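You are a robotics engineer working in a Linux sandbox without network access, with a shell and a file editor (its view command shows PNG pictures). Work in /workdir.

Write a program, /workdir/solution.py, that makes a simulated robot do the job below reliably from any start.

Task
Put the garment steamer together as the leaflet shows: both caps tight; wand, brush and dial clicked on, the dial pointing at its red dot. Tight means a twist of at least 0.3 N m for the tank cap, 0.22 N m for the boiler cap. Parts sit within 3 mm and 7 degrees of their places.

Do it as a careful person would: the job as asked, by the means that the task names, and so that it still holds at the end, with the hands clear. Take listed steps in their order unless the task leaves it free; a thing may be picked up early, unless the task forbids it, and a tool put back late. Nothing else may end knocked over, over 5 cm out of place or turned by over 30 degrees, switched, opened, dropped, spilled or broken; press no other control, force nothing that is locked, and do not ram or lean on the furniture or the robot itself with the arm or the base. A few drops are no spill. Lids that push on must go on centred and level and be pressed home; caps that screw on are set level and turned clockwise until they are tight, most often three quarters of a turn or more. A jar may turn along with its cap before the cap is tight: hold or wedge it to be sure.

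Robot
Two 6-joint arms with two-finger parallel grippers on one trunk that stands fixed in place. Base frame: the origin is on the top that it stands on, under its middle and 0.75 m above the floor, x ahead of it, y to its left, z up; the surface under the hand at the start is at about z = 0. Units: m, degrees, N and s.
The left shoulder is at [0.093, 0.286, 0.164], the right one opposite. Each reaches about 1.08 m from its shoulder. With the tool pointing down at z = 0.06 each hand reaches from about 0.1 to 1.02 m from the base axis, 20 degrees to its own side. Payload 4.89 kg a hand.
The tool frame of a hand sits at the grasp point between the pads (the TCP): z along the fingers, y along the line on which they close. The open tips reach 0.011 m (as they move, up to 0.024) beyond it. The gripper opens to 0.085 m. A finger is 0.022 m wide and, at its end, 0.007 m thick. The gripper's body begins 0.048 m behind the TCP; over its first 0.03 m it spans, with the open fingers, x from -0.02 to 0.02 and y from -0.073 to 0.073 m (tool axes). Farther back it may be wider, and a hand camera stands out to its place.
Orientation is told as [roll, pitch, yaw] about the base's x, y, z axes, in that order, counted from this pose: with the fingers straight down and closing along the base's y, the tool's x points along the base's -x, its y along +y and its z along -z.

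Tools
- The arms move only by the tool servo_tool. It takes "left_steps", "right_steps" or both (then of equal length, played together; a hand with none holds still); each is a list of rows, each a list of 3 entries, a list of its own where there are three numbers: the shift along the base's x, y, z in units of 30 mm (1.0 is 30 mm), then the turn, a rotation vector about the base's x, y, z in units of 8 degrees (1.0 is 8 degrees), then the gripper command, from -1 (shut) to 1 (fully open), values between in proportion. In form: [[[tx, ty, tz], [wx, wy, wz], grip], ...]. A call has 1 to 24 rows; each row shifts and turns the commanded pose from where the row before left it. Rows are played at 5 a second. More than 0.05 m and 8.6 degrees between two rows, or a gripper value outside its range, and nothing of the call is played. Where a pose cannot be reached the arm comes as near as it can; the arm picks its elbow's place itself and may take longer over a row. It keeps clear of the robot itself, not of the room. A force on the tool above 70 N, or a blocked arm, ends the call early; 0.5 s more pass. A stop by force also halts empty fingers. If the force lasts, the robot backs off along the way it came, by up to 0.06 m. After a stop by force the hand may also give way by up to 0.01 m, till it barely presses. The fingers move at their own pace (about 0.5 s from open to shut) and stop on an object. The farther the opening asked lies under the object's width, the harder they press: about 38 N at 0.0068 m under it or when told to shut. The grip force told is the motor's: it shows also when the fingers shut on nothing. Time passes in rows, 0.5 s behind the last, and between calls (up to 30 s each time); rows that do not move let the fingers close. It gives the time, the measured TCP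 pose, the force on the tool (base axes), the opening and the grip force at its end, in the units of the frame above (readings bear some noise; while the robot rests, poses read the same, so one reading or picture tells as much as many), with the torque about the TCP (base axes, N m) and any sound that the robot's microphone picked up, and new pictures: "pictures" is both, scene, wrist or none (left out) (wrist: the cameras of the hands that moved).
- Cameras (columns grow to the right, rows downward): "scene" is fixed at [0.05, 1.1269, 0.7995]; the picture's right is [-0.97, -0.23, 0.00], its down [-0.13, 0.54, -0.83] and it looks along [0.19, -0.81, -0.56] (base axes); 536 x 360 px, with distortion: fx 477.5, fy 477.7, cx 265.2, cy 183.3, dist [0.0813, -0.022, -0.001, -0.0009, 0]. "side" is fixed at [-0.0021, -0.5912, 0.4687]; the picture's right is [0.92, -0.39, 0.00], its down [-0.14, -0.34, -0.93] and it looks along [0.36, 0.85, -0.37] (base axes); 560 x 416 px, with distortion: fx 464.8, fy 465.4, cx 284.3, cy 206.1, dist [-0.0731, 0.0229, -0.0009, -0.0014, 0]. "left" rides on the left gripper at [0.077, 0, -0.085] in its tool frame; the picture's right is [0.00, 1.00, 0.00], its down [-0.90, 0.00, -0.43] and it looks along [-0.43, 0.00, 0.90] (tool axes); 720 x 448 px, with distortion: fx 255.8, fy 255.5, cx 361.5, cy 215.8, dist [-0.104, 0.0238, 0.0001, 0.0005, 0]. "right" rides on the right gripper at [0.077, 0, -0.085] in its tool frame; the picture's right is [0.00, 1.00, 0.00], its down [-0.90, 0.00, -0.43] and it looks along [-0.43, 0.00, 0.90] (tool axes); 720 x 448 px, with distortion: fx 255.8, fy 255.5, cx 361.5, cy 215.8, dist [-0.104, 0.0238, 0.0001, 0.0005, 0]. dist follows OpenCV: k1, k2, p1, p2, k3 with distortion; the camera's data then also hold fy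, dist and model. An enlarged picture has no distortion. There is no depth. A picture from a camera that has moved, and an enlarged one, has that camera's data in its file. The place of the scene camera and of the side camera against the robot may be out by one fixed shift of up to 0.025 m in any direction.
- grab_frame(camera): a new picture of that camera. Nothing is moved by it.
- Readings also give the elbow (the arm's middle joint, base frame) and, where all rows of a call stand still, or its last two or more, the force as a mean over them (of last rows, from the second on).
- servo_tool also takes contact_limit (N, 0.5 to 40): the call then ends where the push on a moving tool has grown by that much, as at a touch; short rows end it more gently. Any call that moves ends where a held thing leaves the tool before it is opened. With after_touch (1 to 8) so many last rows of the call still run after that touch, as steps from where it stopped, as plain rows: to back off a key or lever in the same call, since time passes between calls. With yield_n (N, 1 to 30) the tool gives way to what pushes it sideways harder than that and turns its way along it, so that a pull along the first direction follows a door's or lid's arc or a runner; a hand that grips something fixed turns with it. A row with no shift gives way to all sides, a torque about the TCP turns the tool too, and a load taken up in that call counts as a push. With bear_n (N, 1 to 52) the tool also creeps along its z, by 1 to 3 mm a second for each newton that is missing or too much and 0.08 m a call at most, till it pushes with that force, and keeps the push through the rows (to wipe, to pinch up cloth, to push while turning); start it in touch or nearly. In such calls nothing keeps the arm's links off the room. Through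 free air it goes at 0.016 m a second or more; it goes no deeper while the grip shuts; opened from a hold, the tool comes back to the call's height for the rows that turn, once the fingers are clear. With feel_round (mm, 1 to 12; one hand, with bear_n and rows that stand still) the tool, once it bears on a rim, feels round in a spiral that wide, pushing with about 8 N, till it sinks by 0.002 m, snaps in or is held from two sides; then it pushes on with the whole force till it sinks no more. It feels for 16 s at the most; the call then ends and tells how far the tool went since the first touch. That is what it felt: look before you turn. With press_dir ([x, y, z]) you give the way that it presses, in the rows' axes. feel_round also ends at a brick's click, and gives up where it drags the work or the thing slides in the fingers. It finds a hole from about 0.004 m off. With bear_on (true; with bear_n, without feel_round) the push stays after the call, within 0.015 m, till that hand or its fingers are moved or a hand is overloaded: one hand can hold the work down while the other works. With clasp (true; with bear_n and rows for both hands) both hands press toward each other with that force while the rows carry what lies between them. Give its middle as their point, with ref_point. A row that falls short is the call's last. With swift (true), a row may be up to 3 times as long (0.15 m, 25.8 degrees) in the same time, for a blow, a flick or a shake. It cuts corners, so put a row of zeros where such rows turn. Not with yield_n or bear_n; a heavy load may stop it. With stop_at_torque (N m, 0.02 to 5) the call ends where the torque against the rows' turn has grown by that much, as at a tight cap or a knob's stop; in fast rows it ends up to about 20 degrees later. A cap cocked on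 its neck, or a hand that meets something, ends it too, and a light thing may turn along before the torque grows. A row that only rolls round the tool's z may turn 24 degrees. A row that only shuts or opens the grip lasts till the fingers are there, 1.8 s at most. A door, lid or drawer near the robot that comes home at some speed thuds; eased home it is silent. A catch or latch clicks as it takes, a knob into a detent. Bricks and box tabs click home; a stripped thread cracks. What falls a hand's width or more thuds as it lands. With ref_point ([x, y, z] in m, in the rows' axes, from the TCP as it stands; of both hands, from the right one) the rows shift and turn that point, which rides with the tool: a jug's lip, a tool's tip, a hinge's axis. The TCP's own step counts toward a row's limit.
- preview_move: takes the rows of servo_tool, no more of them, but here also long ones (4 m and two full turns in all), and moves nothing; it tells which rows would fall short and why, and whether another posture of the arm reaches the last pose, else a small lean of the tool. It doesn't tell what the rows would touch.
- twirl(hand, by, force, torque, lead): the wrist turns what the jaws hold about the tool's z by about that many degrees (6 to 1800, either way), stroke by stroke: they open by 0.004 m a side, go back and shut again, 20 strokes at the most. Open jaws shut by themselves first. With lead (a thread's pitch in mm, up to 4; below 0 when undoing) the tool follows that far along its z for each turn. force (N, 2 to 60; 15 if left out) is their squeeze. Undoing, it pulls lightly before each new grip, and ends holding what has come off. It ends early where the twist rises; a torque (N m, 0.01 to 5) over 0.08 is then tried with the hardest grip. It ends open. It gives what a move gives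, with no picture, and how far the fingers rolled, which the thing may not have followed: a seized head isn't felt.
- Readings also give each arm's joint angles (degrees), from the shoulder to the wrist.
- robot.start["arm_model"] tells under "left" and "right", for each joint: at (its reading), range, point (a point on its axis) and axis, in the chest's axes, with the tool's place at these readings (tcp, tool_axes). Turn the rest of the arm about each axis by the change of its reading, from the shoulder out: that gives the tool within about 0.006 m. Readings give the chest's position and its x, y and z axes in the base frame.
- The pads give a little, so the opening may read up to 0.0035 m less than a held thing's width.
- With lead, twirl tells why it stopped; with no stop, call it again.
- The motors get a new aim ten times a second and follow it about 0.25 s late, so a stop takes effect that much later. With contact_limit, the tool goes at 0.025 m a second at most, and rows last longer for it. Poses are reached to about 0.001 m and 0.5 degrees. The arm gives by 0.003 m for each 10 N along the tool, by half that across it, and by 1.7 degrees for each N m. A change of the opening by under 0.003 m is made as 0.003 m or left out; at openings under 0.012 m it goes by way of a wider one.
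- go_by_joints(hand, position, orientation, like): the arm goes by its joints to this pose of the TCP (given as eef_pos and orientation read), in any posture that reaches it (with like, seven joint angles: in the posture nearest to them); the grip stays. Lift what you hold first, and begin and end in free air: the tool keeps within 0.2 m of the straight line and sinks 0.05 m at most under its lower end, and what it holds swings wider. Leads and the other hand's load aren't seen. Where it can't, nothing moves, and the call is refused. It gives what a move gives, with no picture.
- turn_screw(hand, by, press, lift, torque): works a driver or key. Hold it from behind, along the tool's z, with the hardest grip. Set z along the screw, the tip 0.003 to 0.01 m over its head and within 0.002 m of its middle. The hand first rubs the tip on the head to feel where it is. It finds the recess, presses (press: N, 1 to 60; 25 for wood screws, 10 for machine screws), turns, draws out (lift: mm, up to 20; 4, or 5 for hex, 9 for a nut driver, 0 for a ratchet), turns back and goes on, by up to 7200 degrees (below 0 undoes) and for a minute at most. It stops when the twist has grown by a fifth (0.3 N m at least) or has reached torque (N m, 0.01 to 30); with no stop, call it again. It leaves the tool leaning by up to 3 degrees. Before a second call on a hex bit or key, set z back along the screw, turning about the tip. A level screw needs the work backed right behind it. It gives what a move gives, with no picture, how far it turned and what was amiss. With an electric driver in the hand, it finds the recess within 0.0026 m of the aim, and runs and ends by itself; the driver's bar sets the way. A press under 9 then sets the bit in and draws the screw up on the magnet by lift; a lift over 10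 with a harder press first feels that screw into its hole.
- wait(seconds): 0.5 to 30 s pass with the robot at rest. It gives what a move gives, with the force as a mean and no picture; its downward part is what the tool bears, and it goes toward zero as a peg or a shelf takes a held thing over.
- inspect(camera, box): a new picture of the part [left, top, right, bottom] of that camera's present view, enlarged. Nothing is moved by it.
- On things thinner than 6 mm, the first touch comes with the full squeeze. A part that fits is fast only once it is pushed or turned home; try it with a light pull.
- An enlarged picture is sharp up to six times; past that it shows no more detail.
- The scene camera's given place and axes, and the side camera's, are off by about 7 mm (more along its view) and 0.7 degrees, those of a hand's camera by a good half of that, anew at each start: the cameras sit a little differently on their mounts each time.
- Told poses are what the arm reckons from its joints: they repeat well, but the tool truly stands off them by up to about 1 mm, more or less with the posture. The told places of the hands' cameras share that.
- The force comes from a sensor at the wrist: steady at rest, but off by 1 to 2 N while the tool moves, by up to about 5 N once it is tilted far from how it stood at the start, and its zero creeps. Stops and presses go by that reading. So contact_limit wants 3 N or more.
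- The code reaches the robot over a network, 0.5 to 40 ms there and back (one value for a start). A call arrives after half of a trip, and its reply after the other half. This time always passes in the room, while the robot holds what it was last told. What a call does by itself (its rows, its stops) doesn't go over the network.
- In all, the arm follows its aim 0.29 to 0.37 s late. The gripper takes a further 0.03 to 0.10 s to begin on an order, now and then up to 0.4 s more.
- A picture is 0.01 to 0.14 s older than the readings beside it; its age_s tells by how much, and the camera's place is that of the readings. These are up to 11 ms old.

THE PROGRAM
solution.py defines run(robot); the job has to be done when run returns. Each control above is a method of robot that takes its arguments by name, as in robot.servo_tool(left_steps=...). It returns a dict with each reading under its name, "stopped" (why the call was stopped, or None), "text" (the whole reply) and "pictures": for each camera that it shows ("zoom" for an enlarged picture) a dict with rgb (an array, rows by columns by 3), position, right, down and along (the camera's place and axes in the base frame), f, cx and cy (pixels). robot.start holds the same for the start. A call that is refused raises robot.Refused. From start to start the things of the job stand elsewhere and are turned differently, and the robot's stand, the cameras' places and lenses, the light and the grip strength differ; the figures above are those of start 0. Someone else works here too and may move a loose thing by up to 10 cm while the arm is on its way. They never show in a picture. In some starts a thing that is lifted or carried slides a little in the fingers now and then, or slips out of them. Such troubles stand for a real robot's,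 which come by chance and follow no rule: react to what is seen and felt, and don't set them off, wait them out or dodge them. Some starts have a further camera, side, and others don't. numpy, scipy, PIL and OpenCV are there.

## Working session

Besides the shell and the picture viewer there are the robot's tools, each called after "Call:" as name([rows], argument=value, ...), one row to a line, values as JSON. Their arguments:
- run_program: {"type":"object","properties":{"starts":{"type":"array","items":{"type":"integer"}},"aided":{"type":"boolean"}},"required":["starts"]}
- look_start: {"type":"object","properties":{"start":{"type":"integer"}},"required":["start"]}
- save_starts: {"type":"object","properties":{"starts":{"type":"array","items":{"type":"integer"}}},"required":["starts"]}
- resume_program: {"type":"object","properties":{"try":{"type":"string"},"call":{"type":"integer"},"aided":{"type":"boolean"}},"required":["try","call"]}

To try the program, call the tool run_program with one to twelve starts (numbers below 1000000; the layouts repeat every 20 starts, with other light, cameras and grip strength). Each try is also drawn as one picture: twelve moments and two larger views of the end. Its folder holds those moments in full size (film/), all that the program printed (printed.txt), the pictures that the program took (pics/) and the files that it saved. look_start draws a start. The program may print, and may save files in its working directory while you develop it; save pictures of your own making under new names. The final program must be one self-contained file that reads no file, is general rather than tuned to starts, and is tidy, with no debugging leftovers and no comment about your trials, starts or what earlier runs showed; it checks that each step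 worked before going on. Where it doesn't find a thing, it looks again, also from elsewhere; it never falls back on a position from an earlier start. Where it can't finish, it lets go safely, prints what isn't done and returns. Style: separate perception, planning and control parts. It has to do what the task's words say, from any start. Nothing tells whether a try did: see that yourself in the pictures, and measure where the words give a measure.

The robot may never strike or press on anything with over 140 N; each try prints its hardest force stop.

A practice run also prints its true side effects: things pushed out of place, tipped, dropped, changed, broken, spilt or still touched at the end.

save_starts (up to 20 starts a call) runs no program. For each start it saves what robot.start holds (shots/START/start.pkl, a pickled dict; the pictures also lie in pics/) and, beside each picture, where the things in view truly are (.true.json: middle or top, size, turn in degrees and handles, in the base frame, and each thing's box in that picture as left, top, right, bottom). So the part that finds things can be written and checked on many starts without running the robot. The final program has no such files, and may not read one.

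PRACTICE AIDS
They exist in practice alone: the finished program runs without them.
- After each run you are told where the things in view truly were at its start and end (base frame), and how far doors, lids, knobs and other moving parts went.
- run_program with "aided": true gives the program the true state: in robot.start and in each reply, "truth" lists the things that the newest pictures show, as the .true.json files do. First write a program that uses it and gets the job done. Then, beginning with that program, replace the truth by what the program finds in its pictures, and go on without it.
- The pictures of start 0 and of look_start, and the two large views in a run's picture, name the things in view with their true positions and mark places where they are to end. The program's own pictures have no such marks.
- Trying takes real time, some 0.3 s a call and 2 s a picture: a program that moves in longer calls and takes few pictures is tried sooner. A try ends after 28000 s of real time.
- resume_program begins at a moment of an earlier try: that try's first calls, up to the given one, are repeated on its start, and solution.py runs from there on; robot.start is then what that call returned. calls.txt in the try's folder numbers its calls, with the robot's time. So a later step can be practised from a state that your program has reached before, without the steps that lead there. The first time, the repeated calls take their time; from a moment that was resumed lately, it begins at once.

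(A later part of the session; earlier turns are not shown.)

```bash
cd /workdir/work; cat src/e_control* src/f_job*
```

```text
# ------------------------------------------------------------------------------------------------
# Control
# ------------------------------------------------------------------------------------------------

class Arm:
    """One arm: its `pose` as measured, and its `aim`, from which the rows of a move are counted."""

    def __init__(self, robot, side):
        self.robot, self.side = robot, side
        self.wrist = Wrist(robot.start, side)
        self.opening, self.clicked = FULL_GAP, False
        self._read(robot.start)

    def _read(self, reply):
        self.pose = shift(*reply[f"{self.side}_eef_pos"])
        self.pose[:3, :3] = Rotation.from_euler("xyz", reply[f"{self.side}_orientation"], degrees=True).as_matrix()
        self.pose = self.aim = self.pose @ DOWN
        self.gap, self.gripping = reply[f"{self.side}_finger_gap"], reply[f"{self.side}_gripper_force"] > 0.6
        self.stopped, self.text = reply["stopped"], reply["text"]
        self.slipped = "left the tool" in self.text
        self.clicked |= any(line.startswith("heard") and ("snap" in line or "click" in line)
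                            for line in self.text.splitlines())

    def _call(self, control, **arguments):
        try:
            self._read(control(**arguments))
        except self.robot.Refused as refusal:
            raise Trouble(str(refusal)) from refusal

    def _play(self, steps, goal=None, **options):
        """Plays steps, each a shift and a rotation vector, until they end at `goal` or are stopped."""
        grip = float(np.clip(2 * self.opening / FULL_GAP - 1, -1, 1))
        rows = [[(step[:3] / 0.03).tolist(), (step[3:] / 8).tolist(), grip] for step in steps]
        for first in range(0, len(rows), 24):
            self._call(self.robot.servo_tool, **{f"{self.side}_steps": rows[first:first + 24]}, **options)
            if self.stopped:
                return
        if goal is not None:
            self.aim = goal

    def _steps(self, goal, stride, ramp_rows):
        """The fewest steps to the goal that are short enough, with gentle ends."""
        for count in itertools.count(1):
            sizes = np.minimum(np.minimum(np.arange(count) + 1, count - np.arange(count)), ramp_rows)
            poses = [self.aim, *self.wrist.between(self.aim, goal, np.cumsum(sizes) / sizes.sum())]
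            steps = np.array([np.r_[(b - a)[:3, 3], rotation_vector(b @ inv(a))] for a, b in zip(poses, poses[1:])])
            if np.linalg.norm(steps[:, :3], axis=1).max() <= stride and np.linalg.norm(steps[:, 3:], axis=1).max() < 8.4:
                return steps

    def move(self, goal, stride=45 * MM):
        far = np.linalg.norm((goal - self.aim)[:2, 3]) > 0.02
        self._play(self._steps(goal, stride, 2), goal)
        if self.stopped:
            raise Trouble(self.stopped)
        if np.linalg.norm((goal - self.pose)[:3, 3]) > 15 * MM:
            raise Trouble("the arm fell short of its aim")
        if far:  # The joints' scatter averages out; a lasting offset is taken up by degrees.
            self.aim = self.wrist.between(goal, self.pose, [0.3])[0]

    def lift(self, height, stride=45 * MM):
        self.move(raised(self.aim, height), stride)

    def probe(self, goal, force, stride=4 * MM):
        """Moves until the goal is reached or something pushes back; tells whether something did."""
        self._play(self._steps(goal, stride, 1), goal, contact_limit=force)
        if self.stopped and "as much as was asked" not in self.stopped:
            raise Trouble(self.stopped)
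        return bool(self.stopped)

    def feel_in(self, force):
        self._play([np.zeros(6)] * 2, bear_n=force, feel_round=4, press_dir=[0, 0, -1])

    def set_opening(self, opening):
        if abs(opening - self.opening) > MM:
            self.opening = opening
            self._play([np.zeros(6)], self.aim)

    def start_thread(self, angle):
        """Turns clockwise under a light push."""
        self._play([np.r_[0, 0, 0, 12 * self.pose[:3, 2]]] * int(angle / 12), bear_n=6, stop_at_torque=0.15)

    def tighten(self, twist, pitch):
        """Screws on, stroke by stroke; tells whether the twist was reached."""
        self._call(self.robot.twirl, hand=self.side, by=1200, force=25, torque=twist, lead=pitch)
        self.opening = self.gap
        return "rose to the torque" in self.text


class Camera:
    """The hand camera, with the corrections that its told place and its colours need."""

    def __init__(self, robot, arm):
        self.robot, self.arm = robot, arm
        self.mount, self.tint = np.eye(4), np.ones(3)
        self.wide = View(robot.start["pictures"][arm.side], self.mount, self.tint, None)
        self.on_tool = inv(arm.pose) @ self.wide.pose

    def view(self, points, load):
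        """An enlarged picture that holds the points, or else all that lies before the fingers."""
        size = np.array(self.wide.rgb.shape[1::-1])
        low, high = np.array([0.19, 0]) * size, np.array([0.81, 0.62]) * size
        if points is not None:
            self.wide.pose = self.arm.pose @ self.on_tool
            uv = np.clip(self.wide.pixels(points), 0, size)
            low, high = uv.min(0), uv.max(0)
        half = size / 2 * np.clip(((high - low) / size).max(), 1 / 6, 0.8)
        middle = np.clip((low + high) / 2, half, size - half)
        box = [int(v) for v in (*(middle - half), *(middle + half))]
        picture = self.robot.inspect(camera=self.arm.side, box=box)["pictures"]["zoom"]
        held = [(load.part.shape, self.arm.pose @ load.pose)] if load else []
        return View(picture, self.mount, self.tint, [(gripper(self.arm.gap), self.arm.pose), *held])


# ------------------------------------------------------------------------------------------------
# The job
# ------------------------------------------------------------------------------------------------

# Places of the TCP (x, y, yaw) from which the bench is looked over: first the middle, then further out.
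STATIONS = ([(0.3, 0.26, 0), (0.4, 0.26, 0), (0.4, 0.08, 0), (0.3, 0.08, 0), (0.3, -0.1, 0), (0.4, -0.1, 0)],
            [(0.4, -0.1, 90), (0.2, -0.1, 90), (0.42, 0.08, 180), (0.25, 0.08, 180), (0.2, 0.26, -90), (0.38, 0.26, -90)])
STATION_HEIGHT = 0.28
ATTEMPTS = 6
ANGLE_TOLERANCE = 7


class Job:
    def __init__(self, robot):
        self.arm, self.idle_arm = Arm(robot, "right"), Arm(robot, "left")
        self.camera = Camera(robot, self.arm)
        self.scene = Scene()
        self.planner = Planner(self.scene, self.arm.wrist)
        self.calibrated, self.askew = False, []

    # Getting about and looking

    def make_room(self):
        """Swings the idle arm round to the back, away from the bench."""
        self.arm.move(shift(0.33, 0, 0.3) @ DOWN)
        for pan, reach in ((15, 0.33), (65, 0.33), (115, 0.33), (165, 0.42)):
            self.idle_arm.move(self.idle_arm.wrist.swung(pan, reach, 0.36))

    def go(self, goal):
        for waypoint in self.planner.route(self.arm.aim, goal, self.arm.gap):
            self.arm.move(waypoint, 30 * MM if self.scene.load else 48 * MM)
            self.check_grip()

    def view(self, points=None):
        return self.camera.view(points, self.scene.load)

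    def look(self, points, azimuth, back=0.02, height=0.13):
        """A view of the points from above, with the camera `back` from them towards `azimuth`."""
        top = np.r_[points.mean(0)[:2], points[:, 2].max()]
        self.go(self.planner.vantage(top, azimuth, back, height, self.arm.gap))
        return self.view(points)

    def survey(self, wanted):
        """Looks the bench over and notes where the things are, until the wanted one is among them."""
        views = []
        for stations in STATIONS:
            for x, y, yaw in stations:
                self.go(self.planner.clear_above(shift(x, y, STATION_HEIGHT) @ turn(z=yaw) @ DOWN, self.arm.gap))
                views.append(self.view())
            if wanted is BASE and not self.scene.find_base(views):
                continue
            if not self.calibrated:
                self.calibrate(views)
            self.scene.find_parts(views, wanted)
            if wanted in self.scene.poses:
                return
        raise Trouble(f"the {wanted.name} is nowhere to be seen")

    def calibrate(self, views):
        """Learns how the camera sits on the hand and how it shows white, from views of the base from four sides."""
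        middle = apply(self.scene.poses[BASE], np.array([0, 0, 0.05]))
        around = []
        for azimuth in (120, 210, 300, 20):
            self.go(self.planner.vantage(middle, azimuth, 0.03, 0.2, self.arm.gap))
            around.append(self.view())
        mount = self.scene.calibrate(views + around)
        if mount is None:
            raise Trouble("the base did not stay in its place")
        self.camera.mount, self.calibrated = mount, True
        self.camera.tint = tint_of(BASE.shape, self.scene.poses[BASE], around)
        for view in views:
            view.balance(self.camera.tint)

    def locate(self, part):
        """Measures a part from above, after a new search if it has moved. Returns the view."""
        for _ in range(3):
            if part not in self.scene.poses:
                self.survey(part)
            hold, T = self.planner.hold(part, self.arm.pose), self.scene.poses[part]
            view = self.look(part.shape.box(T, 10 * MM), heading((hold.tool_at(T) if hold else self.arm.pose)[:, 0]))
            if self.scene.confirm(part, [view]):
                return view
        raise Trouble("it is not where it seemed to be")

    def find_front(self, part, overhead):
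        """Tells front from back, with looks from the sides until one shows the marks."""
        views, sides = [overhead], [self.scene.poses[part] @ turn(z=angle) for angle in (0, 180)]
        for T in sorted(sides, key=lambda T: T[0, :3] @ part.marks.normal):
            if self.scene.face(part, views) > UNDECIDED:
                return
            spots = apply(T, np.array(part.marks.spots) * MM)
            region = np.r_[spots - 0.02, spots + 0.02]
            views.append(self.look(region, heading(T[:3, :3] @ part.marks.normal), 0.11, 0.11))
        if not self.scene.face(part, views):
            raise Trouble("its front cannot be told from its back")

    # Handling

    def take(self, part):
        """Finds a part and closes the fingers on it."""
        scene, arm = self.scene, self.arm
        overhead = self.locate(part)
        if part.marks and (tilt(scene.poses[part]) < LEAN or part.holder):
            self.find_front(part, overhead)
        hold = self.planner.hold(part, arm.pose, functools.partial(unevenness, overhead))
        if hold is None:
            raise Trouble("it cannot be reached")
        arm.set_opening(hold.grip.open_gap)
        self.go(stand_off(hold, scene.poses[part]))
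        if not scene.confirm(part, [overhead, self.view(part.shape.box(scene.poses[part], 6 * MM))]):
            raise Trouble("it has moved")
        T = scene.poses[part]
        goal = hold.tool_at(T)
        if arm.probe(goal, 6, 5 * MM) and np.linalg.norm((goal - arm.pose)[:3, 3]) > hold.depth / 4:
            self.planner.blocked.append(goal)
            raise Trouble("the fingers met something")
        # The tips reach further as they close; if that may be onto a tray's rim, the arm gets time to give.
        stages = 5 if gripper(hold.grip.held_gap).lowest(goal) < Planner.RIM - MM else 1
        for opening in np.linspace(arm.opening, (hold.grip.width - hold.grip.squeeze) * MM, stages + 1)[1:]:
            arm.set_opening(opening)
        # The pads centre and square the part; along them it stays as it stood.
        error = inv(arm.pose) @ goal
        hold.pose = shift(error[0, 3], 0, error[2, 3]) @ turn(y=rotation_vector(error)[1]) @ hold.pose
        scene.origins.setdefault(part, scene.poses.pop(part))
        scene.load = hold
        self.check_grip()
        if hold.grip.soft and T[2, 3] < Planner.RIM:
            self.check_free(T)

    def check_grip(self):
        load, arm = self.scene.load, self.arm
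        if load and not (arm.gripping and load.grip.held_gap - 4 * MM < arm.gap < (load.grip.width + 4) * MM):
            self.scene.lose_load()
            raise Trouble("it is not properly in the fingers")

    def check_free(self, T):
        """A soft part that does not give in the fingers, even when lifted a little, is stuck and is left at T."""
        arm, grip = self.arm, self.scene.load.grip
        if arm.gap > grip.held_gap + 8 * MM:
            arm.lift(6 * MM)
            if arm.gap > grip.held_gap + 8 * MM:
                arm.lift(-6 * MM)
                self.release(T)
                raise Trouble("it is stuck fast where it lies")

    def check_load(self):
        """Looks how the load sits in the fingers. One that has nearly slid out is to be taken anew."""
        load = self.scene.load
        view = self.view(load.part.shape.box(self.arm.pose @ shift(z=6 * MM) @ load.pose, 8 * MM))
        self.scene.measure_load(view, self.arm.gap)
        if load.rest is None and load.depth < 4 * MM:
            load.rest = np.eye(4)
            raise Trouble("it has slid too far in the fingers")

    def lift_off(self):
        """Lifts the load clear; one that is caught is let down again and left."""
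        arm, start = self.arm, self.arm.aim
        if arm.probe(raised(start, 0.025), 10, 5 * MM):
            arm.move(start, 5 * MM)
            self.release(arm.pose @ self.scene.load.pose)
            raise Trouble("it is caught on something")
        self.check_grip()

    def set_down(self):
        """Puts the load into its holder or down on a free, level place, the way up that its hold says."""
        load, arm = self.scene.load, self.arm
        landing = self.planner.landing(load, arm.pose @ load.pose)
        at_origin = np.allclose(landing[:, 3], self.scene.origins[load.part][:, 3])
        rim = load.part.holder.high[2] if load.part.holder and at_origin else 0
        self.lift_off()
        self.go(raised(load.tool_at(landing), rim + 0.02))
        self.check_load()
        self.go(raised(load.tool_at(landing), rim + 0.012))
        arm.probe(raised(load.tool_at(landing), -8 * MM), 4, 3 * MM)
        if 0 < rim < 2 * (arm.pose @ load.pose - landing)[2, 3]:
            arm.feel_in(8)
        self.release(raised(landing, max((arm.pose @ load.pose - landing)[2, 3] - 2 * MM, 0)))

    def release(self, T):
        """Opens the fingers from the load, which is left at T, and draws the hand back."""
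        load, arm = self.scene.load, self.arm
        self.scene.load, self.scene.poses[load.part] = None, T
        arm.set_opening(max(arm.opening, load.grip.open_gap))
        arm.move(arm.aim @ shift(z=-load.depth - 14 * MM), 15 * MM)

    def back_off(self):
        """Brings the hand into free air after trouble. A part that is caught is left where it is."""
        scene, arm = self.scene, self.arm
        if scene.load and not arm.gripping:
            scene.lose_load()
        if scene.load and scene.load.grip.soft and arm.slipped:
            scene.load.rest = np.eye(4)
        if arm.gripping and not scene.load:
            arm.set_opening(min(arm.gap + 10 * MM, FULL_GAP))
        if arm.probe(arm.aim @ shift(z=-0.04), 10, 5 * MM) and scene.load:
            self.release(arm.pose @ scene.load.pose)

    # Fitting

    def site(self, part):
        """Points round the place where a part meets its host."""
        reach = part.shape.high[:2].max() + 20 * MM
        corners = np.array(list(itertools.product((-reach, reach), (-reach, reach), (part.entry * MM,))))
        return apply(self.scene.seat(part), corners)

    def load_is_down(self):
        """Whether the load has gone into its place as far as it does before it is fastened."""
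        load = self.scene.load
        return self.arm.clicked or self.scene.misfit(load.part, self.arm.pose @ load.pose)[1] < load.part.loose + 2.5

    def insert(self, part):
        """Carries the load over its host, lines it up by sight and lowers it until it rests."""
        scene, arm = self.scene, self.arm
        self.lift_off()
        arm.clicked = False

        def above_seat(height):
            return scene.load.tool_at(scene.seat(part) @ shift(z=height * MM) @ spin)

        for _ in range(3):
            spin = self.planner.spin(arm.pose)
            overhead = self.look(self.site(part), heading(above_seat(0)[:, 0]), 0)
            self.check_load()
            if scene.confirm_host(part.host, [overhead]):
                break
            self.survey(BASE)
        for _ in range(3):
            self.go(above_seat(part.entry + 10))
            self.check_load()
            if not scene.confirm_host(part.host, [overhead, self.view(self.site(part))]):
                raise Trouble(f"the {part.host.name} is not where it was")
            for height in (part.entry + 3, -4):
                if arm.probe(above_seat(height), 10 if part.clicks else 5, 3 * MM):
                    break
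            if not self.load_is_down():
                self.check_grip()
                arm.feel_in(12)
            way_out = max(above_seat(part.entry + 10)[2, 3] - arm.aim[2, 3], 0)
            if self.load_is_down() or arm.probe(raised(arm.aim, way_out), 8, 3 * MM):
                return
            overhead = self.view(self.site(part))
        scene.load.rest = np.eye(4)
        raise Trouble("it does not go on")

    def screw_on(self, part, fresh):
        """Screws the held cap on with the wrist in line with it; tells whether it came tight."""
        load, arm = self.scene.load, self.arm
        foot = (arm.pose @ load.pose)[:3, 3]
        grip_height = part.grip.tips[2] * MM + tip_reach(part.grip.held_gap)
        square = arm.wrist.pose(foot + grip_height * UP, -UP, arm.wrist.roll(arm.pose))
        if np.linalg.norm((square - arm.pose)[:2, 3]) > MM or tilt(arm.pose) < 179:
            shut = arm.opening
            arm.set_opening(part.grip.open_gap)
            arm.move(square, 3 * MM)
            arm.set_opening(shut)
            load.pose = inv(arm.pose) @ shift(*foot)
        if fresh:
            arm.start_thread(min(300, Wrist.RANGE - arm.wrist.roll(arm.pose)))
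        tight = arm.tighten(part.twist + 0.15, part.pitch)
        self.release(self.scene.seat(part))
        return tight

    def click_on(self, part):
        """Pushes the held part home, with the shut fingers if need be; tells whether it clicked."""
        arm = self.arm
        if not arm.clicked:
            arm.probe(raised(arm.aim, -14 * MM), 17, 2 * MM)
        self.release(self.scene.seat(part))
        if not arm.clicked and tilt(arm.pose) > 165:
            above = arm.aim
            arm.set_opening(0)
            arm.probe(raised(above, -25 * MM), 30, 2 * MM)
            arm.move(above, 10 * MM)
            arm.set_opening(part.grip.open_gap)
        return arm.clicked

    def looks_home(self, part):
        """Checks by sight that a part is in its place; a second look from elsewhere settles a doubt."""
        region = np.r_[self.site(part), part.shape.box(self.scene.seat(part), 10 * MM)]
        first = self.view(region)
        if self.scene.confirm_seated(part, [first]):
            return True
        self.scene.poses.setdefault(part, self.scene.seat(part))
        return self.scene.confirm_seated(part, [first, self.look(region, heading(self.arm.pose[:, 0]) + 90, 0.07)])

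    def install(self, part):
        """Fits one part and checks it by sight; raises Trouble if this attempt fails."""
        scene = self.scene
        for _ in range(4):
            if not scene.load:
                self.take(part)
            if scene.load.rest is None:
                break
            self.set_down()
        else:
            raise Trouble("it does not stay upright")
        fresh = not scene.aligned(part, self.arm.pose @ scene.load.pose)
        if fresh:
            self.insert(part)
        if part.twist:
            fast = self.screw_on(part, fresh)
        elif part.clicks:
            fast = self.click_on(part)
        else:
            fast = True
            self.release(scene.seat(part))
        if not (self.looks_home(part) and fast):
            raise Trouble("it is not home")
        if scene.misfit(part, scene.poses[part])[3] > ANGLE_TOLERANCE:
            self.askew.append(part)  # Pulling it off again would lift the whole steamer.
        scene.fitted.append(part)
        self.arm.clicked = False

    def persist(self, step, thing):
        for _ in range(ATTEMPTS):
            try:
                return step(thing)
            except Trouble as trouble:
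                print(f"{thing.name}: {trouble}")
                with contextlib.suppress(Trouble):
                    self.back_off()
        raise Trouble(f"gave up on the {thing.name}")

    def run(self):
        self.make_room()
        self.persist(self.survey, BASE)
        for part in STEPS:
            self.persist(self.install, part)
            print(f"{part.name}: fitted")

    def withdraw(self):
        """Leaves the hand empty and clear of the things."""
        with contextlib.suppress(Trouble):
            if self.scene.load:
                self.scene.load.rest = np.eye(4) if self.scene.load.rest is None else self.scene.load.rest
                self.set_down()
        with contextlib.suppress(Trouble):
            if self.scene.load:
                self.arm.probe(raised(self.arm.aim, -self.arm.aim[2, 3]), 4)
                self.release(self.arm.pose @ self.scene.load.pose)
            self.arm.lift(0.05)


def run(robot):
    job = Job(robot)
    try:
        job.run()
    except Trouble as trouble:
        print(f"Stopped: {trouble}")
    job.withdraw()
    left = [part.name for part in STEPS if part not in job.scene.fitted] + [f"{part.name} (askew)" for part in job.askew]
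    print(f"Not done: {', '.join(left)}" if left else "The steamer is put together.")
```

```bash
cd /workdir/work; cat src/c_percept* src/c_search*
```

```text
# ------------------------------------------------------------------------------------------------
# Perception
# ------------------------------------------------------------------------------------------------

class View:
    """An enlarged, undistorted picture of the hand camera, with the hand and its load as they stood."""

    def __init__(self, picture, mount, tint, hand):
        self.rgb = picture["rgb"]
        self.focal = np.array([picture["f"], picture.get("fy", picture["f"])])
        self.centre = np.array([picture["cx"], picture["cy"]])
        u, _, vt = np.linalg.svd(np.c_[picture["right"], picture["down"], picture["along"]])
        self.pose = shift(*picture["position"])
        self.pose[:3, :3] = u @ vt
        self.pose = self.pose @ mount
        self.hand = hand
        self.tones = cv2.GaussianBlur(16 * np.sqrt(self.rgb.astype(np.float32) + 8), (0, 0), 0.8)
        self.balance(tint)

    def balance(self, tint):
        """Takes out the tint that the light and the camera give to white things."""
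        rgb = np.minimum(self.rgb / (255 * tint), 1 / tint.max()).astype(np.float32)
        self.hsv = cv2.cvtColor(cv2.GaussianBlur(rgb, (0, 0), 1.2), cv2.COLOR_RGB2HSV)

    @property
    def eye(self):
        return self.pose[:3, 3]

    def pixels(self, points):
        local = apply(inv(self.pose), points)
        return local[..., :2] / np.maximum(local[..., 2:], MM) * self.focal + self.centre

    def inside(self, uv, margin=3):
        return np.all((uv > margin) & (uv < np.array(self.rgb.shape[1::-1]) - 1 - margin), axis=-1)

    def sees(self, points, bodies):
        """Which points are in the picture and hidden by neither the bodies nor the hand."""
        seen = self.inside(self.pixels(points))
        seen[seen] = unhidden(points[seen], self.eye, [*bodies, *self.hand])
        return seen


def sample(image, uv, method=cv2.INTER_LINEAR):
    grid = np.atleast_2d(uv[..., 0]).astype(np.float32), np.atleast_2d(uv[..., 1]).astype(np.float32)
    values = cv2.remap(image, *grid, method, borderMode=cv2.BORDER_REPLICATE)
    return values.reshape(uv.shape[:-1] + image.shape[2:])


RAY_STEPS = np.r_[np.geomspace(0.6, 12, 9), np.arange(15, 180, 3.0)] * MM


def unhidden(points, eye, bodies):
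    """Which points have a free line of sight to the eye. A body is a shape and its pose."""
    length = np.linalg.norm(eye - points, axis=1, keepdims=True)
    rays = points[:, None] + unit(eye - points)[:, None] * np.minimum(RAY_STEPS, length)[..., None]
    free = np.ones(len(points), bool)
    for shape, T in bodies:
        local = apply(inv(T), rays)
        near = np.all((local > shape.low - MM) & (local < shape.high + MM), axis=2) & free[:, None]
        if near.any():
            free[np.nonzero(near)[0][shape.distance(local[near]) < -0.03 * MM]] = False
    return free


def ramp(value, zero, one):
    return np.clip((value - zero) / (one - zero), 0, 1)


def likeness(hsv, colour):
    """How well pixels match one of the product's colours, from 0 to 1."""
    hue, saturation, value = hsv[..., 0], hsv[..., 1], hsv[..., 2]
    if colour == "black":
        return ramp(saturation, 0.5, 0.3) * ramp(value, 0.62, 0.45)
    if colour == "white":
        return ramp(saturation, 0.4, 0.25) * ramp(value, 0.2, 0.35)
    if colour == "metal":
        return ramp(saturation, 0.4, 0.25)
    middle, width, least = HUES[colour]
    return ramp(np.abs(wrap(hue - middle)), width + 10, width) * ramp(saturation, least - 0.12, least)


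def tint_of(shape, T, views):
    """The colour in which the shape's white faces show; its mean is 1."""
    skin = apply(T, shape.skin[shape.paint == "white"][::7])
    colours = np.concatenate([sample(view.rgb, view.pixels(skin))[view.sees(skin, [(shape, T)])] for view in views])
    return np.median((colours + 1.0) / (colours.mean(1, keepdims=True) + 1), axis=0)


def colour_steps(view, uv, normal, reach):
    """Offsets (in pixels) and strengths (0 to 1) of the steps in colour along each normal."""
    offsets = np.arange(-reach - 2.0, reach + 2.5)
    line = uv[:, None] + normal[:, None] * offsets[:, None]
    across = (normal[:, ::-1] * [1, -1])[:, None]
    profile = sum(sample(view.tones, line + across * side) for side in (-1.5, 0, 1.5)) / 3
    slope = np.linalg.norm(profile[:, 2:] - profile[:, :-2], axis=2) / 2
    before, here, after = slope[:, :-2], slope[:, 1:-1], slope[:, 2:]
    peak = (here > before) & (here >= after)
    between = 0.5 * (before - after) / np.minimum(before - 2 * here + after, -1e-6)
    return offsets[2:-2] + np.where(peak, between, 0), peak * here ** 2 / (here ** 2 + 16)


class EdgeMatch:
    """The edges of a shape that one view should show, and the steps in colour found near them."""

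    def __init__(self, view, shape, T, others):
        points, tangents = shape.edges(apply(inv(T), view.eye))
        world = apply(T, points)
        sideways = np.linalg.norm(np.cross(unit(world - view.eye), tangents @ T[:3, :3].T), axis=1)
        seen = (sideways > 0.3) & view.sees(world, [(shape, T), *others])
        self.view, self.points, self.tangents = view, points[seen], tangents[seen]

    def measure(self, T, blur):
        """Looks within about `blur` of the edges at pose T. Offsets are kept in metres."""
        view = self.view
        self.world = apply(T, self.points)
        uv = view.pixels(self.world)
        along = view.pixels(self.world + 1e-4 * self.tangents @ T[:3, :3].T) - uv
        normal = unit(along)[:, ::-1] * [1, -1]
        pixel = apply(inv(view.pose), self.world)[:, 2:] / view.focal[0]
        moved = np.stack([view.pixels(self.world + step) - uv for step in 1e-5 * np.eye(3)], axis=1)
        self.gradient = (moved * normal[:, None]).sum(2) * pixel / 1e-5
        self.blur = np.maximum(blur, 0.7 * pixel)
        offsets, self.strength = colour_steps(view, uv, normal, int(3 * (self.blur / pixel).mean()) + 2)
        self.offsets = offsets * pixel

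    def slopes(self, frame):
        """How far each edge moves for shifts along and turns about the frame's axes."""
        lever = np.cross(self.world - frame[:3, 3], self.gradient)
        return np.c_[self.gradient @ frame[:3, :3], math.radians(1) * lever @ frame[:3, :3]]

    def support(self, moved=0.0):
        return self.strength * np.exp(-0.5 * ((self.offsets - moved) / self.blur) ** 2)


def fit(shape, T, views, others, spread, blurs, axes=None, mount_spread=None):
    """Moves the pose until the shape's edges lie on the pictures' edges.

    `spread` is how far the pose may be off (mm and degrees, along `axes`), and `blurs` how widely
    each round searches (mm). With `mount_spread` the cameras' common error is corrected as well.
    """
    axes = np.eye(4) if axes is None else axes
    spread = np.r_[spread, np.zeros(6) if mount_spread is None else mount_spread] * np.tile([MM] * 3 + [1] * 3, 2)
    total = np.zeros(12)
    for count, blur in enumerate(blurs):
        if count % 3 == 0:
            matches = [EdgeMatch(view, shape, T, others) for view in views]
            matches = [match for match in matches if len(match.points) > 8]
        frame = axes.copy()
        frame[:3, 3] = apply(T, shape.middle)
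        slopes = []
        for match in matches:
            match.measure(T, blur * MM)
            slopes.append(np.c_[match.slopes(frame), -match.slopes(match.view.pose)] * spread)
        step = np.zeros(12)
        for _ in range(6):
            matrix, vector = np.eye(12), -total
            for match, slope in zip(matches, slopes):
                support = match.support((slope @ step)[:, None])
                mass = support.sum(1)
                target = (support * match.offsets).sum(1) / (mass + 1e-9)
                weight = 0.1 * mass / (mass + 0.3) / match.blur[:, 0] ** 2
                matrix = matrix + slope.T @ (slope * weight[:, None])
                vector = vector + slope.T @ (weight * target)
            step = np.linalg.solve(matrix, vector)
        total += step
        step = step * spread
        T = frame @ shift(*step[:3]) @ turn(*step[3:6]) @ inv(frame) @ T
        for view in views if mount_spread is not None else ():
            view.pose = view.pose @ shift(*step[6:9]) @ turn(*step[9:])
    return T


def colour_match(shape, T, view, others):
    """How well the painted faces in a view have their colours; a colour of which little shows counts less."""
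    skin = apply(T, shape.skin)
    shown = np.nonzero((shape.paint != "") & view.inside(view.pixels(skin)))[0]
    shown = shown[::len(shown) // 300 + 1]
    shown = shown[view.sees(skin[shown], [(shape, T), *others])]
    if not len(shown):
        return 1.0
    hsv = sample(view.hsv, view.pixels(apply(T, shape.under_skin[shown])), cv2.INTER_NEAREST)
    colours, counts = np.unique(shape.paint[shown], return_counts=True)
    matches = [likeness(hsv[shape.paint[shown] == colour], colour).mean() for colour in colours]
    return np.average(matches, weights=np.minimum(counts, 15))


def agreement(shape, T, views, others):
    """How well the views show the shape at this pose, from 0 to 1; each counts by how much it sees."""
    total, count = 0.0, 0
    for view in views:
        match = EdgeMatch(view, shape, T, others)
        if len(match.points) > 8:
            match.measure(T, shape.tolerance)
            total += match.support().max(1).sum() * ramp(colour_match(shape, T, view, others), 0.1, 0.6)
            count += len(match.points)
    return total / max(count, 40)


BLURS = (7, 5.5, 4, 3, 2, 1.4, 1, 0.7, 0.5, 0.35, 0.25, 0.25)
CONVINCING = 0.3    # agreement at which a close view confirms a pose
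LIKELY = 0.4        # agreement at which a find among many guesses is believed
CERTAIN = 0.75      # agreement at which nothing better is looked for
UNDECIDED = 0.22    # contrast between that of marks and that of a plain face
MOUNT_SPREAD = (3, 3, 3, 0.6, 0.6, 0.6)


Finding = collections.namedtuple("Finding", "score pose")


def measure(shape, guess, views, others, spread, widest=2, **options):
    """How well the views agree with the fitted pose, and that pose."""
    T = fit(shape, guess, views, others, spread, [blur for blur in BLURS if blur <= widest], **options)
    return Finding(agreement(shape, T, views, others), T)


def ranked(findings):
    return sorted(findings, key=lambda finding: -finding.score)


def best_of(findings):
    return max(findings, key=lambda finding: finding.score, default=Finding(0, None))


def plainest(plain, others):
    """The plain finding, unless it is doubtful and one of the others fits clearly better."""
    if plain.score > CERTAIN:
        return plain
    other = best_of(others)
    return other if other.score > max(plain.score + 0.1, CONVINCING) else plain


def unevenness(view, points):
    """How much the picture varies over the points; an edge among them makes it large."""
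    return np.linalg.norm(sample(view.tones, view.pixels(points)).std(0))


def mark_contrast(marks, T, views, others):
    """How clearly the views show the marks of a thing at this pose."""
    spots, normal = np.array(marks.spots) * MM, np.array(marks.normal)
    outside = apply(T, spots + MM * normal)
    errors = np.array(list(itertools.product(range(-marks.slack, marks.slack + 1), repeat=3)))[:, None] * MM
    contrasts = []
    for view in views:
        seen = view.sees(outside, others)
        if unit(view.eye - outside.mean(0)) @ T[:3, :3] @ normal > 0.3 and seen.mean() >= 0.5:
            places = (apply(T, spots[seen] + errors + step) for step in np.array([(0, 0, 0), *marks.beside]) * MM)
            mark, *ground = (sample(view.hsv, view.pixels(p), cv2.INTER_NEAREST)[..., marks.channel] for p in places)
            contrasts.append(np.median(1 - mark / (np.min(ground, axis=0) + 0.01), axis=1).max(initial=0))
    return max(contrasts, default=UNDECIDED)


def facing(marks, T, views, others):
    """Of the poses that look alike, the one that the marks speak for, with their contrast; 0 if none stands out."""
    turns = np.array(marks.turns)
    contrasts = np.array([mark_contrast(marks, T @ turn(z=angle), views, others) for angle in turns])
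    if np.ptp(contrasts) < 0.12:
        return Finding(0, T)
    best = np.radians(turns[contrasts > contrasts.max() - np.ptp(contrasts) / 3])
    return Finding(contrasts.max(), T @ turn(z=heading((np.cos(best).sum(), np.sin(best).sum()))))


class Planes:
    """Several views laid over each other on level planes, where all that has this height coincides."""

    CORNER, SIZE, CELL, LEVEL = np.array([0.0, -0.44]), (320, 510), 2 * MM, 3 * MM

    def __init__(self, views, blur):
        self.views, self.blur, self.maps = views, blur * MM / self.CELL, {}

    def _laid(self, view, image, height):
        """A view's image as it falls on the cells at a height; zero where the view does not reach."""
        cells = np.array([[0, self.CELL, self.CORNER[0]], [self.CELL, 0, self.CORNER[1]], [0, 0, height], [0, 0, 1]])
        lens = np.r_[np.c_[np.diag(view.focal), view.centre], [[0, 0, 1]]]
        return cv2.warpPerspective(image, lens @ inv(view.pose)[:3] @ cells, self.SIZE[::-1],
                                   flags=cv2.INTER_LINEAR | cv2.WARP_INVERSE_MAP)

    def _feature(self, view, height, colour):
        """A colour's likeness, or else the direction of edges as a complex number of twice its angle."""
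        if colour:
            return likeness(self._laid(view, view.hsv, height), colour)
        tones = self._laid(view, view.tones, height)
        dx, dy = (cv2.Sobel(tones, -1, k, 1 - k, ksize=1, scale=0.5) for k in (0, 1))
        xx, yy, xy = (cv2.transform(a * b, np.ones((1, 3))) for a, b in ((dx, dx), (dy, dy), (dx, dy)))
        return (xx - yy + 2j * xy) / (xx + yy + 60)

    def _map(self, level, colour):
        if (level, colour) not in self.maps:
            total, count = 0, 0
            for view in self.views:
                inside = self._laid(view, np.ones(view.rgb.shape[:2], np.float32), level * self.LEVEL)
                inside = cv2.erode(inside, np.ones((3, 3))) > 0.99
                total, count = total + self._feature(view, level * self.LEVEL, colour) * inside, count + inside
            mean = gaussian_filter(total / np.maximum(count, 1.5), self.blur)
            self.maps[level, colour] = np.pad(mean, 64).astype(np.float32 if colour else np.complex64)
        return self.maps[level, colour]

    def _mean(self, points, colour, weights):
        """For each cell, the weighted mean of a feature over the points, counted from that cell."""
        total = 0
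        cells = np.round(points / [self.CELL, self.CELL, self.LEVEL]).astype(int) + [64, 64, 0]
        for (i, j, level), weight in zip(cells, weights):
            total = total + weight * self._map(level, colour)[i:i + self.SIZE[0], j:j + self.SIZE[1]]
        return total.real / len(points)

    def scores(self, shape, rest, yaws):
        """For each yaw of a resting pose, how well the shape matches with its middle at each cell."""
        rest = shift(*-apply(rest, shape.middle)[:2]) @ rest
        above = 5 * UP
        edges, tangents = shape.edges(apply(inv(rest), above), 5 * MM)
        edges, tangents, skin = apply(rest, edges), tangents @ rest[:3, :3].T, apply(rest, shape.skin)
        slopes, shown = np.abs(tangents[:, 2]), unhidden(edges, above, [(shape, rest)])
        level = np.nonzero(shown & (slopes <= max(0.3, np.median(slopes[shown]))))[0]
        level = level[::len(level) // 90 + 1]
        on_top = unhidden(skin + 0.3 * MM * UP, above, [(shape, rest @ shift(z=1e-5))])
        patches = {colour: skin[on_top & (shape.paint == colour)] for colour in set(shape.paint[on_top]) - {""}}
        for yaw in yaws:
            R = turn(z=yaw)
            directions = unit(tangents[level] @ R[:2, :3].T)
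            normals = (-(directions[:, 0] - 1j * directions[:, 1]) ** 2).astype(np.complex64)
            score = np.maximum(self._mean(apply(R, edges[level]), None, normals), 0)
            for colour, patch in patches.items():
                patch = patch[::len(patch) // 24 + 1]
                score *= 0.1 + self._mean(apply(R, patch), colour, itertools.repeat(1))
            yield R @ rest, score

    def candidates(self, shape, rest, count):
        """The likeliest poses of a shape that rests in a given way, with their scores."""
        alike_all_round = shape.solids[0].round and abs(rest[2, 2]) > 0.99
        poses, best, choice = [], np.zeros(self.SIZE), np.zeros(self.SIZE, int)
        for pose, score in self.scores(shape, rest, [0] if alike_all_round else range(0, 360, 6)):
            choice[score > best] = len(poses)
            best = np.maximum(best, score)
            poses.append(pose)
        peaks = np.argwhere((best == maximum_filter(best, 9)) & (best > 0))
        peaks = peaks[np.argsort(-best[tuple(peaks.T)])[:count]]
        return [Finding(best[i, j], shift(*self.CORNER + self.CELL * np.array([i, j])) @ poses[choice[i, j]])
                for i, j in peaks]
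```

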